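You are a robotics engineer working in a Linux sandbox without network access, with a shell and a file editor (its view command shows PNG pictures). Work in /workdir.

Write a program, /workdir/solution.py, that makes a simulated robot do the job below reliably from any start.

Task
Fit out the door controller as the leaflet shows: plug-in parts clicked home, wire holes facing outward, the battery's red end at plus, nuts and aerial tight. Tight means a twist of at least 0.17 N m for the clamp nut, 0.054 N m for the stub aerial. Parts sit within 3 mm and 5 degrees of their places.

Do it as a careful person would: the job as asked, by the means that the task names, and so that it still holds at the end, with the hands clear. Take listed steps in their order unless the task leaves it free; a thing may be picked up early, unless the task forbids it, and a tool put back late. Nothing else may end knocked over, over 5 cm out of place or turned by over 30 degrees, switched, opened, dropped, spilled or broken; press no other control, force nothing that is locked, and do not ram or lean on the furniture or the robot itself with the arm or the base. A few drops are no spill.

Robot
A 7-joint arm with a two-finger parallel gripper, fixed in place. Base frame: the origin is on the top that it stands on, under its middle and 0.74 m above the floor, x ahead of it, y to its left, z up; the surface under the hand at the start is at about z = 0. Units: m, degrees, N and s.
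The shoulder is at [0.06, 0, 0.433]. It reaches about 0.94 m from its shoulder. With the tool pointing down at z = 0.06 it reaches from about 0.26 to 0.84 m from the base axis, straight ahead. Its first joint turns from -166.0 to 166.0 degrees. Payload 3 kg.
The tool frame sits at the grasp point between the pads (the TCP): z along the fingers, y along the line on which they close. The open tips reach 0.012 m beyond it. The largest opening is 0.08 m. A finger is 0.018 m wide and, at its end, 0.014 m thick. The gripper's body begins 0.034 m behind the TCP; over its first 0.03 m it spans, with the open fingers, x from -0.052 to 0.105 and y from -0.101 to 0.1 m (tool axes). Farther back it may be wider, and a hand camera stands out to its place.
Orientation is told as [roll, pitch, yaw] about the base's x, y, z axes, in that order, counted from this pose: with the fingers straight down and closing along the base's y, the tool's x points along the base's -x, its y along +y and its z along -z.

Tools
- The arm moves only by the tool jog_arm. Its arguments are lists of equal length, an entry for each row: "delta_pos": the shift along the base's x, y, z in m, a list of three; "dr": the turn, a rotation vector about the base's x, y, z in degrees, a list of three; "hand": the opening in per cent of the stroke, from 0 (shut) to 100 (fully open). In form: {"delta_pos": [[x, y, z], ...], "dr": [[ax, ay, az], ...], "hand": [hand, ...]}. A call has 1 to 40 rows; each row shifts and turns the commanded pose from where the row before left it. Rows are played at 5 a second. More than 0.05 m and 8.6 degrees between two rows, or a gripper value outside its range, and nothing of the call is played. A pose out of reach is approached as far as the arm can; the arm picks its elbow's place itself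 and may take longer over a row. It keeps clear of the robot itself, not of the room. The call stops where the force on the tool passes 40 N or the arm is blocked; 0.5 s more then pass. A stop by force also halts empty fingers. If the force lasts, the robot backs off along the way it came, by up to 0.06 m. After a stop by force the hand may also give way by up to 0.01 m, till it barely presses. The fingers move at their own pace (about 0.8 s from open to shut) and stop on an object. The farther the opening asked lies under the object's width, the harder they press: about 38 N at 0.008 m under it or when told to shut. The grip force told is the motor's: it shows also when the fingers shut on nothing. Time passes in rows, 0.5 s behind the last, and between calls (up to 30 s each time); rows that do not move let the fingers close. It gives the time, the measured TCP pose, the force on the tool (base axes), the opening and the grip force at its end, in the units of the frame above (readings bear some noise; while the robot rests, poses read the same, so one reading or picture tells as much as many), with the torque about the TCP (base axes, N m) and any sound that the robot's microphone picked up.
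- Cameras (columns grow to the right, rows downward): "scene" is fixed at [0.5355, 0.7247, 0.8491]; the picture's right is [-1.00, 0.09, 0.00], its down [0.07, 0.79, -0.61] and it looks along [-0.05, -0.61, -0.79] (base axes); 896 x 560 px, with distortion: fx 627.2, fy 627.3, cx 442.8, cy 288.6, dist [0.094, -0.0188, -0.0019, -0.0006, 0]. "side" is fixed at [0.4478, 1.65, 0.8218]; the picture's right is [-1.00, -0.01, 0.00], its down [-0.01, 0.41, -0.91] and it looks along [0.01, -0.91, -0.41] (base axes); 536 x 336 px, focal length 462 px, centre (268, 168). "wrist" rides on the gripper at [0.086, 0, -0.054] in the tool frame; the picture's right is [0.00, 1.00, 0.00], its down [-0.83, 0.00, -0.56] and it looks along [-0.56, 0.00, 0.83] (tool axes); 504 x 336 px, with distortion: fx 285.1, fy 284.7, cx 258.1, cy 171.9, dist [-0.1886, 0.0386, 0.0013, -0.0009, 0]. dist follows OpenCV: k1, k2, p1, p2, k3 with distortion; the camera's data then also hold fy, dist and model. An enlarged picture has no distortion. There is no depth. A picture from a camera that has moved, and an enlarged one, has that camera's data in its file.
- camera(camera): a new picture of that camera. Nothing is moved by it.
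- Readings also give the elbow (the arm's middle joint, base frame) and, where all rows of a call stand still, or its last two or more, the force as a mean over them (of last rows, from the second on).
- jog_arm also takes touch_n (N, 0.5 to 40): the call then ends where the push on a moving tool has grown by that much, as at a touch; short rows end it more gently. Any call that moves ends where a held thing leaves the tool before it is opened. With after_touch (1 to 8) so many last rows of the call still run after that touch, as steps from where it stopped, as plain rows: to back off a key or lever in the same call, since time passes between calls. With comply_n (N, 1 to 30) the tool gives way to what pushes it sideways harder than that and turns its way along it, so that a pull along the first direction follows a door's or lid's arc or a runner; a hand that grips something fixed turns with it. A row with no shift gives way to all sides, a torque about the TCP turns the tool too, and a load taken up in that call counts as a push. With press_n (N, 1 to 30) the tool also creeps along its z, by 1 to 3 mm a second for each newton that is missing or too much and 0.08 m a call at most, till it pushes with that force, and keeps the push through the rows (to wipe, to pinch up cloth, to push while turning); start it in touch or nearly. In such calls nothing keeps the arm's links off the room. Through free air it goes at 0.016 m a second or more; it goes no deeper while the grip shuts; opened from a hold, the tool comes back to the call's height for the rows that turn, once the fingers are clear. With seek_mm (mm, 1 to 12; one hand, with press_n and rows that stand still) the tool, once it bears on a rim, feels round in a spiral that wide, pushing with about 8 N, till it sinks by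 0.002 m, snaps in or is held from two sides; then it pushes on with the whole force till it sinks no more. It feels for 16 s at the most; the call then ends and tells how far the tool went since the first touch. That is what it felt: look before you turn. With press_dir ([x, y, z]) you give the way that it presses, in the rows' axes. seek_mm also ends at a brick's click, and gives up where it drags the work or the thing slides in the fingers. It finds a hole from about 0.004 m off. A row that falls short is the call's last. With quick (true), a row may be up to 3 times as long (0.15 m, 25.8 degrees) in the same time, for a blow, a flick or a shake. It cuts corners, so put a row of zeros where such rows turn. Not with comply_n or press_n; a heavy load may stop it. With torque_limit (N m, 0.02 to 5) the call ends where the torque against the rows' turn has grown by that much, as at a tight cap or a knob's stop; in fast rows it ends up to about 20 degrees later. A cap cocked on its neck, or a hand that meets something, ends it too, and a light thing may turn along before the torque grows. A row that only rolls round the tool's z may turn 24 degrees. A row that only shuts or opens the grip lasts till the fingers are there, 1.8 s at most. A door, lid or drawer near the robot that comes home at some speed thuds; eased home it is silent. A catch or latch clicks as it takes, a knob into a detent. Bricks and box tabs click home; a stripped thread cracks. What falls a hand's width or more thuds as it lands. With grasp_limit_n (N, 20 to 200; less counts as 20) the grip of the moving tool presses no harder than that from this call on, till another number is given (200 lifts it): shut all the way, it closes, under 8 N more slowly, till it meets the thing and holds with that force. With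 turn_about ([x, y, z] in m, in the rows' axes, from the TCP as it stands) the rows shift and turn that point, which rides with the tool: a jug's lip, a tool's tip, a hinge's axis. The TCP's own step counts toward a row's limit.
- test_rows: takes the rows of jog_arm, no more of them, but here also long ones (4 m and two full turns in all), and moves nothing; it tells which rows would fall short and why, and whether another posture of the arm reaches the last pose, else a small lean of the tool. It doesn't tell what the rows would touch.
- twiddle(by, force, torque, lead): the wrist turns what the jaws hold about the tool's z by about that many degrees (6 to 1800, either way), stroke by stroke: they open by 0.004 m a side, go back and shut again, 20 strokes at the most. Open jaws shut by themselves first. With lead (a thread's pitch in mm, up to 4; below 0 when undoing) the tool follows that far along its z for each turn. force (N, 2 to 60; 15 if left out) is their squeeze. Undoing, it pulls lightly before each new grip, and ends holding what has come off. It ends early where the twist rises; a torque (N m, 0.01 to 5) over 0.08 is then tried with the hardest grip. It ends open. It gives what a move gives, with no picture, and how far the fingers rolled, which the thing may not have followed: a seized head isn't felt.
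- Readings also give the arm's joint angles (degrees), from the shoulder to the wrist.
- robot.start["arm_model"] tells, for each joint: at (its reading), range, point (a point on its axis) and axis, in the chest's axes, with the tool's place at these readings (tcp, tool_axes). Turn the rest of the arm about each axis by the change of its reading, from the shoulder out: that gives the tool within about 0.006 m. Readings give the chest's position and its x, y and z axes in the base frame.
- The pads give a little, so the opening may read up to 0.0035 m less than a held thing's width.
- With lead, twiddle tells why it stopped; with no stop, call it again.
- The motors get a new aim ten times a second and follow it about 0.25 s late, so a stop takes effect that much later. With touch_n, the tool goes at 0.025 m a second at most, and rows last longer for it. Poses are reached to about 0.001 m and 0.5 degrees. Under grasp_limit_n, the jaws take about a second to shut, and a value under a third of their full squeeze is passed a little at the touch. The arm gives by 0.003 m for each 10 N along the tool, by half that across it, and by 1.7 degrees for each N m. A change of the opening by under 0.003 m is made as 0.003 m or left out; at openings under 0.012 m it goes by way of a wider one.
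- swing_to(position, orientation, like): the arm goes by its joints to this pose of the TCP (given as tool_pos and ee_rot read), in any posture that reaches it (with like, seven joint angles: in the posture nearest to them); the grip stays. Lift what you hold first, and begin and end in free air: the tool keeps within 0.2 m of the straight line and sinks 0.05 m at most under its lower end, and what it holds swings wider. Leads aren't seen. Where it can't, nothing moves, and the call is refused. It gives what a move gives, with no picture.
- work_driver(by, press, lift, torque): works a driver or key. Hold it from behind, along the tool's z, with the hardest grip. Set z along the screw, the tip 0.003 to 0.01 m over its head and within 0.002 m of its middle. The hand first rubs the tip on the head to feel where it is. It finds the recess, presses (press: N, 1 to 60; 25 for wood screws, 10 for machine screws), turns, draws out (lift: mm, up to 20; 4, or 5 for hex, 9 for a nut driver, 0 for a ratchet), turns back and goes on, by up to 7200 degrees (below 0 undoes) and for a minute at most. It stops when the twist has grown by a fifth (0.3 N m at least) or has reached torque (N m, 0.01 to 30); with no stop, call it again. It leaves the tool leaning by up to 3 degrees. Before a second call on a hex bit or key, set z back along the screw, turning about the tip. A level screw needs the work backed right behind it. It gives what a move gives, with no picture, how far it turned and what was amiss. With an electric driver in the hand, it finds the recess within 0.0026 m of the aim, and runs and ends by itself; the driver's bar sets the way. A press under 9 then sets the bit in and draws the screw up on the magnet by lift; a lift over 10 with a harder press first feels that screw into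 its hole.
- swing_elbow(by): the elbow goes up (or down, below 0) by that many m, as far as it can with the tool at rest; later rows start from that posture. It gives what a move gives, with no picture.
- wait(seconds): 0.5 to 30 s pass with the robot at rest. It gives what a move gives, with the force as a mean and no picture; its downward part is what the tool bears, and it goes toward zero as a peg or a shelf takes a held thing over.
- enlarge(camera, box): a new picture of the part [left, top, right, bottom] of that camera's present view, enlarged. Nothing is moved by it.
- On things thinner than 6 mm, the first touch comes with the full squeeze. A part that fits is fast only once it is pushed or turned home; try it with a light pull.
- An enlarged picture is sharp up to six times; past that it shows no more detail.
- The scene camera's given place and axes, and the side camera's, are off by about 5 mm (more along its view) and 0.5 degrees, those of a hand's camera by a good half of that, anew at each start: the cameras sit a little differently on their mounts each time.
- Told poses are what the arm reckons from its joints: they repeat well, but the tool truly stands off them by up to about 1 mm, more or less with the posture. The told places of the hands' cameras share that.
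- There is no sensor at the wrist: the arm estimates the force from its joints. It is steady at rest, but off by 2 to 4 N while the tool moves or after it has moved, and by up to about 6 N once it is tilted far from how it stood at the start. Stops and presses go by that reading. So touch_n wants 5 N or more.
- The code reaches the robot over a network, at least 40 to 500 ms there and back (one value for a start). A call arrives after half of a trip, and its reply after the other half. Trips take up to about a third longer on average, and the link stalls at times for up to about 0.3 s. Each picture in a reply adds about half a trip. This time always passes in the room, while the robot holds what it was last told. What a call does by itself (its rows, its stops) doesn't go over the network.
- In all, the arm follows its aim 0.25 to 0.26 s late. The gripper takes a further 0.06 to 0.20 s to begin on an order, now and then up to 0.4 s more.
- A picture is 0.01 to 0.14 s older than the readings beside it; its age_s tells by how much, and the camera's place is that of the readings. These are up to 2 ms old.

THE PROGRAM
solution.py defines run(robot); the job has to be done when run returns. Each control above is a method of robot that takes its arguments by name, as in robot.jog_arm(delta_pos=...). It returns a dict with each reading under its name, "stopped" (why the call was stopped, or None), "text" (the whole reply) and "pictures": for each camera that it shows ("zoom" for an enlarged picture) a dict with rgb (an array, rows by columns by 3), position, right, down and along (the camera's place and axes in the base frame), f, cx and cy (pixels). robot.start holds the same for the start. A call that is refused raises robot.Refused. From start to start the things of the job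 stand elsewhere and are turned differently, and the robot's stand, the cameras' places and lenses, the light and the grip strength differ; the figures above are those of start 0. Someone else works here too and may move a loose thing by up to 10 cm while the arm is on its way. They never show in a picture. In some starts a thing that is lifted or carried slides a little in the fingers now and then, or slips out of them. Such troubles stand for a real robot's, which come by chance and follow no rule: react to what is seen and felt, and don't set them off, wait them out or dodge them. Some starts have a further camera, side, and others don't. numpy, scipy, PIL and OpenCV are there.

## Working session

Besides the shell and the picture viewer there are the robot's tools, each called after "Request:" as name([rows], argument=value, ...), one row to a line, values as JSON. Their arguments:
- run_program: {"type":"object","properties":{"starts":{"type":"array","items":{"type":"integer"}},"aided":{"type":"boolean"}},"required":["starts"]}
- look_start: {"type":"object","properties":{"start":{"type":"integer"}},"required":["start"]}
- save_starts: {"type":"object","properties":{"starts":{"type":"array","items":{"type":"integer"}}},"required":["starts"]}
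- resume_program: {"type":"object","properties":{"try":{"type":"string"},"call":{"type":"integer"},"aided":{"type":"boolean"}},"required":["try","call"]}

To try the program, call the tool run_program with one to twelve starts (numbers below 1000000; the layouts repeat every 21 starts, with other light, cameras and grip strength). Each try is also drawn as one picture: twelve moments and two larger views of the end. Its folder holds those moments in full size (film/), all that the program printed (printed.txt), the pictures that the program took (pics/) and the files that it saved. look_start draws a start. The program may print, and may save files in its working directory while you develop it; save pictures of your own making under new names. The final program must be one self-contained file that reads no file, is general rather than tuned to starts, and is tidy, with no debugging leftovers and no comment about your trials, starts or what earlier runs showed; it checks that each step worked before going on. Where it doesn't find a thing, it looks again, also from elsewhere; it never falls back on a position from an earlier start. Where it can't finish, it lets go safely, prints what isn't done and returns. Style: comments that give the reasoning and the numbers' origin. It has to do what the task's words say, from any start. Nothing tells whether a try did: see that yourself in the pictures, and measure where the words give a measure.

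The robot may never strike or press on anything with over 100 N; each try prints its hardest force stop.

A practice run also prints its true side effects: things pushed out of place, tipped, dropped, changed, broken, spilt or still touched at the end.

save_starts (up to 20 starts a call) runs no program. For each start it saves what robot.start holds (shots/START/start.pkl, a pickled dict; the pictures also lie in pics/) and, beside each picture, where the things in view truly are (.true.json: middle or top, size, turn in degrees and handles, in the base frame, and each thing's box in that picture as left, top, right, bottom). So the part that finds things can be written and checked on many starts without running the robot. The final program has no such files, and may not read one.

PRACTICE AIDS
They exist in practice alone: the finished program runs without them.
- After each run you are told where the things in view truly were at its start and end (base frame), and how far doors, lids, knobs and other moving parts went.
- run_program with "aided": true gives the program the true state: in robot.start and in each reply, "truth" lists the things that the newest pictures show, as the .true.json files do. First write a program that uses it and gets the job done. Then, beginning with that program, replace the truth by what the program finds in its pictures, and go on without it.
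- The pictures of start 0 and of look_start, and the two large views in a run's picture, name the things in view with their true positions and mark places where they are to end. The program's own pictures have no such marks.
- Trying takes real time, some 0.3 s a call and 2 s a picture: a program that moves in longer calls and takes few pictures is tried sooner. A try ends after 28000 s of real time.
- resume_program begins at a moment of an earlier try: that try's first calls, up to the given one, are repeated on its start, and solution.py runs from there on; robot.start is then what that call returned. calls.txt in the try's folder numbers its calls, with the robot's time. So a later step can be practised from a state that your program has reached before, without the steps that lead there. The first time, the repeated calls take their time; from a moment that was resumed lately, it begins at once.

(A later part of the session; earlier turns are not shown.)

```bash
cd /workdir; ls; ls runs/011_start12 | head -30; ls runs/011_start12 | wc -l; wc -l src/*.py
```

```text
ba.py
bak
dbg.py
devlib.py
ds.py
dv.py
e1.py
e2.py
e3.py
e4.py
fake.py
fk.py
fk.sh
mk.sh
mont.py
ortho.py
pics
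runs
shots
snap.sh
solution.py
src
start0
t1.py
t10.py
t11.py
t12.py
t13.py
t14.py
t2.py
t3.py
t4.py
t5.py
t6.py
t7.py
t8.py
t9.py
tmp
truth.py
v
cal.pkl
calls.txt
d001_study_blue_plug.jpg
d001_study_blue_plug.pkl
d002_study_green_plug.jpg
d002_study_green_plug.pkl
d003_study_purple_fuse.jpg
d003_study_purple_fuse.pkl
d004_study_relay.jpg
d004_study_relay.pkl
d005_study_relay.jpg
d005_study_relay.pkl
d006_study_relay.jpg
d006_study_relay.pkl
d007_study_orange_plug.jpg
d007_study_orange_plug.pkl
d008_study_battery.jpg
d008_study_battery.pkl
d009_study_radio_module.jpg
d009_study_radio_module.pkl
d010_study_battery_clamp.jpg
d010_study_battery_clamp.pkl
d011_study_grey_plug.jpg
d011_study_grey_plug.pkl
d012_study_red_fuse.jpg
d012_study_red_fuse.pkl
d013_study_clamp_nut.jpg
d013_study_clamp_nut.pkl
d014_study_clamp_nut.jpg
d014_study_clamp_nut.pkl
537
   197 src/a_geometry.py
   137 src/b_models.py
   135 src/c_vision.py
    93 src/d_kinematics.py
   141 src/e_room.py
   128 src/f_arm.py
   120 src/g_board.py
   219 src/h_parts.py
    97 src/i_table.py
   177 src/j_bench.py
   198 src/k_plan.py
   181 src/m_job.py
  1823 total
```

```bash
cd /workdir; cat src/m_job.py; cat dbg.py
```

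```text
# ---------------------------------------------------------------- handling the parts

def shares(kind, T, view, white, things):
    sheet = Sheet(view, white, things, kind.shape, apply(T, kind.shape.middle))
    sheet.blur(0.4)
    return sheet.shares(sheet.probes(T, things), T)


class Job:
    """The leaflet's steps, each made of looking, taking, turning the part over where needed, and fitting it."""

    def __init__(self, arm):
        self.arm, self.bench = arm, Bench(arm)
        self.grasp, self.width = None, 0.0

    def hover(self, T, but=()):
        """Goes to a place straight above the TCP pose T, in a posture from which the arm can sink to it."""
        arm, room = self.arm, self.bench.transit(but)
        q, cost = self.bench.room(but).reach(T[None], arm.q, 5.0)
        gap = room.gap(T[None], np.vstack([HAND_SKIN, fingers(arm.opening, FINGER_SKIN), arm.load]), 15)[0]
        above = shifted(T, Z * max(0.04, 0.024 - gap))
        postures = arm.joints.postures(above[None], 2.0)[0]
        way = np.nan_to_num(np.abs(postures - q[0]).max(1), nan=np.inf)
        if not np.isfinite(cost[0] + way.min()):
            raise Trouble('out of reach')
        arm.travel(room, above, postures[way.argmin()])

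    def go(self, T, speed=0.06, **options):
        """A straight move that must not meet anything."""
        stopped = self.arm.slide(T, speed, **options)
        if stopped:
            raise Trouble(f'stopped: {stopped}')

    def rise(self, but):
        arm = self.arm
        gap = self.bench.transit(but).gap(arm.T[None], np.vstack([HAND_SKIN, fingers(arm.opening, FINGER_SKIN), arm.load]), 15)[0]
        self.go(shifted(arm.T, Z * max(0.03, 0.024 - gap)))

    def last_look(self, part):
        """Checks from above that the part still lies as it did, and corrects its pose for this posture of the arm."""
        bench, kind = self.bench, part.kind
        things = bench.fixed() + bench.others([part])
        view = self.arm.photo(part.middle, kind.shape.radius + 0.01)
        prior = np.diag(np.r_[2 * MM, 2 * MM, 0.5 * MM, np.radians([1.5, 1.5, 3])] ** -2.0)
        T = refine(kind.shape, part.T, [view], (1.5, 1.2, 1, 0.8, 0.6, 0.4, 0.3, 0.25, 0.2), (part.T, prior), things)[0]
        edges, paint = shares(kind, T, view, bench.white, things)
        if edges < 0.35 or paint < -0.15:
            raise Trouble('the part has moved')
        part.T = T

    def look_in_hand(self, part):
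        """Measures how the part sits between the pads."""
        arm, bench, kind = self.arm, self.bench, part.kind
        T = arm.T @ inv(self.grasp)
        view = arm.photo(apply(T, kind.shape.middle), kind.shape.radius + 0.008)
        # The pads fix the part across the jaws; along them it can slide and turn.
        axes = np.kron(np.eye(2), arm.T[:3, :3])
        prior = axes @ np.diag(np.r_[2 * MM, 0.6 * MM, 2 * MM, np.radians([1.5, 6, 1.5])] ** -2.0) @ axes.T
        T = refine(kind.shape, T, [view], (1.5, 1.2, 1, 0.8, 0.6, 0.4, 0.3, 0.2, 0.15, 0.15), (T, prior))[0]
        edges, paint = shares(kind, T, view, bench.white, [])
        self.grasp = inv(T) @ arm.T
        arm.load = apply(inv(self.grasp), kind.shape.skin[0][::4])
        return edges, paint

    def take(self, part, move):
        arm, kind = self.arm, part.kind
        if arm.asked < STROKE:
            arm.jaws(STROKE)
        self.hover(move.hand)
        # From here on the part is described in the same way as the move does.
        part.T = min(variants(kind, part.T), key=lambda T: apart(T @ move.grasp, move.hand)[1])
        before = part.T
        self.last_look(part)
        change = level(part.T @ inv(before))
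        T = pose(move.hand[:3, 3] + (part.middle - apply(before, kind.shape.middle)) * [1, 1, 0], change[:3, :3] @ move.hand[:3, :3])
        arm.asked = spread(move.width, move.slack)
        self.go(shifted(T, Z * (arm.T[2, 3] - T[2, 3])))
        self.go(shifted(T, Z * 0.015))
        arm.slide(T, 0.02, touch_n=7)
        arm.jaws(0)
        self.width = arm.opening
        if not move.width - 0.004 < arm.opening < move.width + move.slack / 2:
            raise Trouble('the jaws missed the part')
        # Shutting has centred the part between the pads and, if it could, turned its faces to them.
        held = inv(arm.T) @ part.T
        if arm.opening < move.width + 0.0007:
            side = held[:3, :3] @ move.grasp[:3, 1]
            R = Rotation.from_rotvec(np.cross(side, Y)).as_matrix() @ held[:3, :3]
            held = pose(apply(held, kind.shape.middle) - R @ kind.shape.middle, R)
        held[1, 3] -= apply(held, kind.shape.middle)[1]
        self.grasp, arm.load, part.T = inv(held), apply(held, kind.shape.skin[0][::4]), None
        self.rise([part])
        self.look_in_hand(part)

    def let_go(self, part, T, slack):
        self.arm.jaws(spread(self.width + 0.001, slack))
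        part.T, self.grasp, self.arm.load = T, None, np.zeros((0, 3))
        self.rise([part])

    def put(self, part, move):
        """Lays the part on open ground, and looks how it has settled."""
        arm, shape, room = self.arm, part.kind.shape, self.bench.room([part])
        hand, ground = move.goal @ move.grasp, apply(move.goal, shape.corners)[:, 2].min()
        self.hover(hand, [part])
        self.look_in_hand(part)
        # If the part has turned between the pads, the hand makes up for as much of that as the table lets it.
        error = difference(move.goal, hand @ inv(self.grasp))[3:] @ hand[:3, 1]
        for R in [turn(hand[:3, 1], np.degrees(error) * share) @ hand[:3, :3] for share in (1, 0.6, 0.3, 0)] + [upright(-hand[:3, 2]) @ hand[:3, :3]]:
            T = grounded(shape, pose(hand[:3, 3], R) @ inv(self.grasp), ground) @ self.grasp
            if np.isfinite(crowding(room, shifted(T, Z * MM)[None], self.width, spread(self.width, TAKING))[0]):
                break
        self.go(shifted(T, Z * (arm.T[2, 3] - T[2, 3])))
        self.go(shifted(T, Z * 0.005))
        arm.slide(shifted(T, -Z * 0.0005), 0.01, touch_n=5)
        self.let_go(part, arm.T @ inv(self.grasp), TAKING)
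        if not self.bench.study(part, part.middle, 0.012):
            raise Trouble('the part did not stay')

    def line_up(self, part, seat, height):
        """Brings the part to a height over its seat, with both measured in one picture. Gives the seat as seen."""
        arm, bench = self.arm, self.bench
        self.go(shifted(seat @ self.grasp, Z * (height + 0.006)))
        self.look_in_hand(part)
        views = [arm.photo(seat[:3, 3], radius) for radius in (0.03, 0.07)]
        blockers = bench.others([part]) + [(part.kind.shape, arm.T @ inv(self.grasp))]
        board = refine(CHASSIS, bench.board, views, (1.2, 1, 0.8, 0.6, 0.4, 0.3, 0.25, 0.2), (bench.board, belief(1.5, 0.2, 0.2)), blockers)[0]
        seat = board @ inv(bench.board) @ seat
        self.go(shifted(seat @ self.grasp, Z * height), 0.02)
        return seat

    def seat(self, part, seat):
        arm = self.arm
        self.hover(seat @ self.grasp, [part])
        seat = self.line_up(part, seat, part.entry + 0.002)
        T = seat @ self.grasp
        if part.kind.fixing == 'click':
            arm.slide(shifted(T, -Z * 0.001), 0.01, touch_n=8)
            arm.slide(shifted(T, -Z * 0.008), 0.01, touch_n=30)
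            self.let_go(part, seat, LEAVING)
        elif part.kind.fixing == 'lay':
            arm.slide(shifted(T, -Z * 0.002), 0.015, touch_n=12)
            self.let_go(part, seat, LEAVING)
        else:
            arm.slide(T, 0.01, touch_n=6)
            for _ in range(3):
                arm.read(arm.robot.twiddle(by=1800, force=20, torque=0.25 if part.kind is NUT else 0.08, lead=1.0))
                if 'twist' in arm.reply['text']:
                    break
            self.let_go(part, seat, TAKING)
        part.fitted = True

    def fit(self, part):
        bench, shunned, last, stops = self.bench, [], None, 3
        for _ in range(6):
            try:
                if part.T is None:
                    bench.find_again(part, bench.board[:3, 3] if last is None else last)
                    stops = 3
                last, room, seat = part.middle, bench.room([part]), bench.board @ part.seat
                setting = part, room, bench.room(), seat, bench.open_spots(room, seat[:3, 3]), shunned
                move = plan(*setting, stops) or plan(*setting, 3)
                if move is None:
                    return
                shunned.append(move.hand)
                self.take(part, move)
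                shunned.pop()
                if move.seats:
                    return self.seat(part, move.goal)
                stops, last = max(stops - 1, 0), move.goal[:3, 3]
                self.put(part, move)
            except Trouble:
                self.let_go(part, None, TAKING)


def run(robot):
    job = Job(Arm(robot))
    job.bench.take_stock()
    for part in job.bench.parts:
        job.fit(part)


# ======== development only: logging wrappers
import pickle,time,os
_out=open('out.txt','w');_t0=time.time();_S={'n':0,'t':0,'img':0}
np.set_printoptions(precision=2,suppress=True,linewidth=200)
def P(*x): print(_S['n'],round(_S['t']),*x,file=_out,flush=True)
U6=np.array([1e3,1e3,1e3,57.3,57.3,57.3])
def _pack(v): return dict(jpg=cv2.imencode('.png',v.rgb)[1],f=v.f,c=v.centre,T=v.T,told=v.told,bl=[b[1] for b in v.blockers])
def _draw(view,shape,T,bl=()):
    im=(255*(view.rgb/255.)**.7).astype(np.uint8)[:,:,::-1].copy();i=shape.visible(T,view,bl)
    a=view.project(apply(T,shape.points[i]-shape.strokes[i]*.25));b=view.project(apply(T,shape.points[i]+shape.strokes[i]*.25))
    for p,q in zip((a*16).astype(int).tolist(),(b*16).astype(int).tolist()): cv2.line(im,p,q,(255,0,255),1,cv2.LINE_AA,4)
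    return im
def _save(tag,im,obj=None):
    _S['img']+=1;n=f"d{_S['img']:03d}_{tag}".replace(' ','_');cv2.imwrite(n+'.jpg',im)
    if obj is not None: pickle.dump(obj,open(n+'.pkl','wb'))
    return n[:4]
class _Robot:
    def __init__(s,r): s.r=r;s.start=r.start;s.Refused=r.Refused;s.calls=open('texts.txt','w')
    def __getattr__(s,k):
        f=getattr(s.r,k)
        def g(**a):
            _S['n']+=1
            try: r=f(**a)
            except s.Refused as e: P('  REFUSED',k,str(e)[:150]);raise
            _S['t']=r.get('time_s',_S['t']);o={x:y for x,y in a.items() if x not in('delta_pos','dr','hand','position','orientation','like','box','camera')}
            if k!='enlarge':
                print(_S['n'],k,o,np.sum(a.get('delta_pos',[[0]]),0)*1e3,a.get('hand',[''])[-1],r['text'].replace('\n',' | '),file=s.calls,flush=True)
                extra={x:y for x,y in r.items() if x not in('stopped','text','time_s','tool_pos','ee_rot','ft_force','ft_torque','opening','finger_force','joint angles','elbow','pictures','chest position','chest axes','truth')}
                if o or r.get('stopped') or extra: P('   ',k[:3],o,(np.sum(a.get('delta_pos',[[0]]),0)*1e3).round(1),'z',round(r['tool_pos'][2]*1e3,1),'F',r['ft_force'],'o',round(r['opening']*1e3,1),str(r.get('stopped') or '')[:60],str(extra or '')[:200])
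            return r
        return g
def _wrap(owner,name,after):
    f=owner[name] if isinstance(owner,dict) else getattr(owner,name)
    def g(*a,**k):
        t=time.process_time()
        try: r=f(*a,**k)
        except Trouble as e: P('TROUBLE in',name,e);raise
        if after: after(r,time.process_time()-t,*a,**k)
        return r
    owner.__setitem__(name,g) if isinstance(owner,dict) else setattr(owner,name,g)
_G=globals()
def _a(r,dt,kind,views,white,things,seeds,shifts):
    n=_save('study_'+kind.name,np.hstack([_draw(v,kind.shape,r[0],things)[:,86:418] for v in views]),dict(kind=kind.name,views=[_pack(v) for v in views],T=r[0],white=white,seed=seeds[0],shifts=shifts))
    P('  interpret',n,kind.name,len(views),'score',round(float(r[1])),'lead',round(min(float(r[2]),999)),r[3],(apply(r[0],kind.shape.middle)*1e3).round(1),'up',r[0][2,:3],round(dt,1))
_wrap(_G,'interpret',_a)
def _a(r,dt,shape,T,views,sigmas,prior=None,blockers=()):
    who=__import__('sys')._getframe(2).f_code.co_name
    if who in('interpret','calibrate','find_leaflet'): return
    if who=='interpret': return
    n=_save(who,np.hstack([_draw(v,shape,r[0],blockers) for v in views]),dict(views=[_pack(v) for v in views],T=T,R=r[0],prior=prior))
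    d=difference(r[0],T);c=apply(T,shape.middle) if shape is not CHASSIS else views[0].on_level(views[0].size/2,.025)
    d[:3]=apply(r[0]@inv(T),c)-c;P('  ',who,n,(d*U6).round(1))
_wrap(_G,'refine',_a)
_wrap(_G,'shares',lambda r,dt,*a:P('     shares',r))
_wrap(_G,'match_board',lambda r,dt,*a:P('match_board',round(r[1],2)))
def _a(r,dt,T,stations,c):
    P('calibrate',len(stations),r[0][:3,3]*1e3,round(np.degrees(np.arctan2(r[0][1,0],r[0][0,0])),2),difference(r[1],pose())*U6,round(dt,1))
    pickle.dump(dict(T=T,stations=[[_pack(v) for v in s] for s in stations],r=r),open('cal.pkl','wb'))
_wrap(_G,'calibrate',_a)
def _a(r,dt,part,*a):
    if r is None: return P('PLAN none',part.kind.name,round(dt,1))
    g=r.grasp;lean=lambda H:round(np.degrees(np.arccos(min(-H[2,2],1)))*np.sign(H[2,0]+1e-9))
    P('PLAN',part.kind.name,'up',part.T[2,:3],'width',round(r.width*1e3,1),round(r.slack*1e3),'at',(g[:3,3]*1e3).round(1),'lean',lean(r.hand),lean(r.goal@g),'SEAT' if r.seats else f'stage {(r.goal[:2,3]*1e3).round()} up {r.goal[2,:3]}',round(dt,1))
_wrap(_G,'plan',_a)
def _state(b): return dict(board=b.board,leaflet=b.leaflet,white=b.white,table=b.table,heap=b.heap,corr=b.arm.correction,parts=[(p.T,p.fitted) for p in b.parts],heights=b.cluttered.heights,centre=b.cluttered.centre)
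def _dump(b,name):
    import zlib;open(name,'wb').write(zlib.compress(pickle.dumps(_state(b)),1))
_wrap(Bench,'take_stock',lambda r,dt,b:(P('stock missing',[p.kind.name for p in b.parts if p.T is None],round(dt)),_dump(b,'stock.pkz')))
_wrap(Bench,'survey',lambda r,dt,b,*a:P('survey',len(r)//4,round(dt)))
_wrap(Bench,'__init__',lambda r,dt,b,*a:P('bench',round(dt)))
_wrap(Job,'fit',lambda r,dt,j,p:(P('FITTED' if p.fitted else 'FAILED',p.kind.name,'cpu',round(time.process_time()),'real',round(time.time()-_t0)),_dump(j.bench,f'state{j.bench.parts.index(p):02d}.pkz')))
for _n in('take','put','seat'): _wrap(Job,_n,None)
_wrap(Bench,'find_again',None)
_run=run
def run(robot): _run(_Robot(robot))
```

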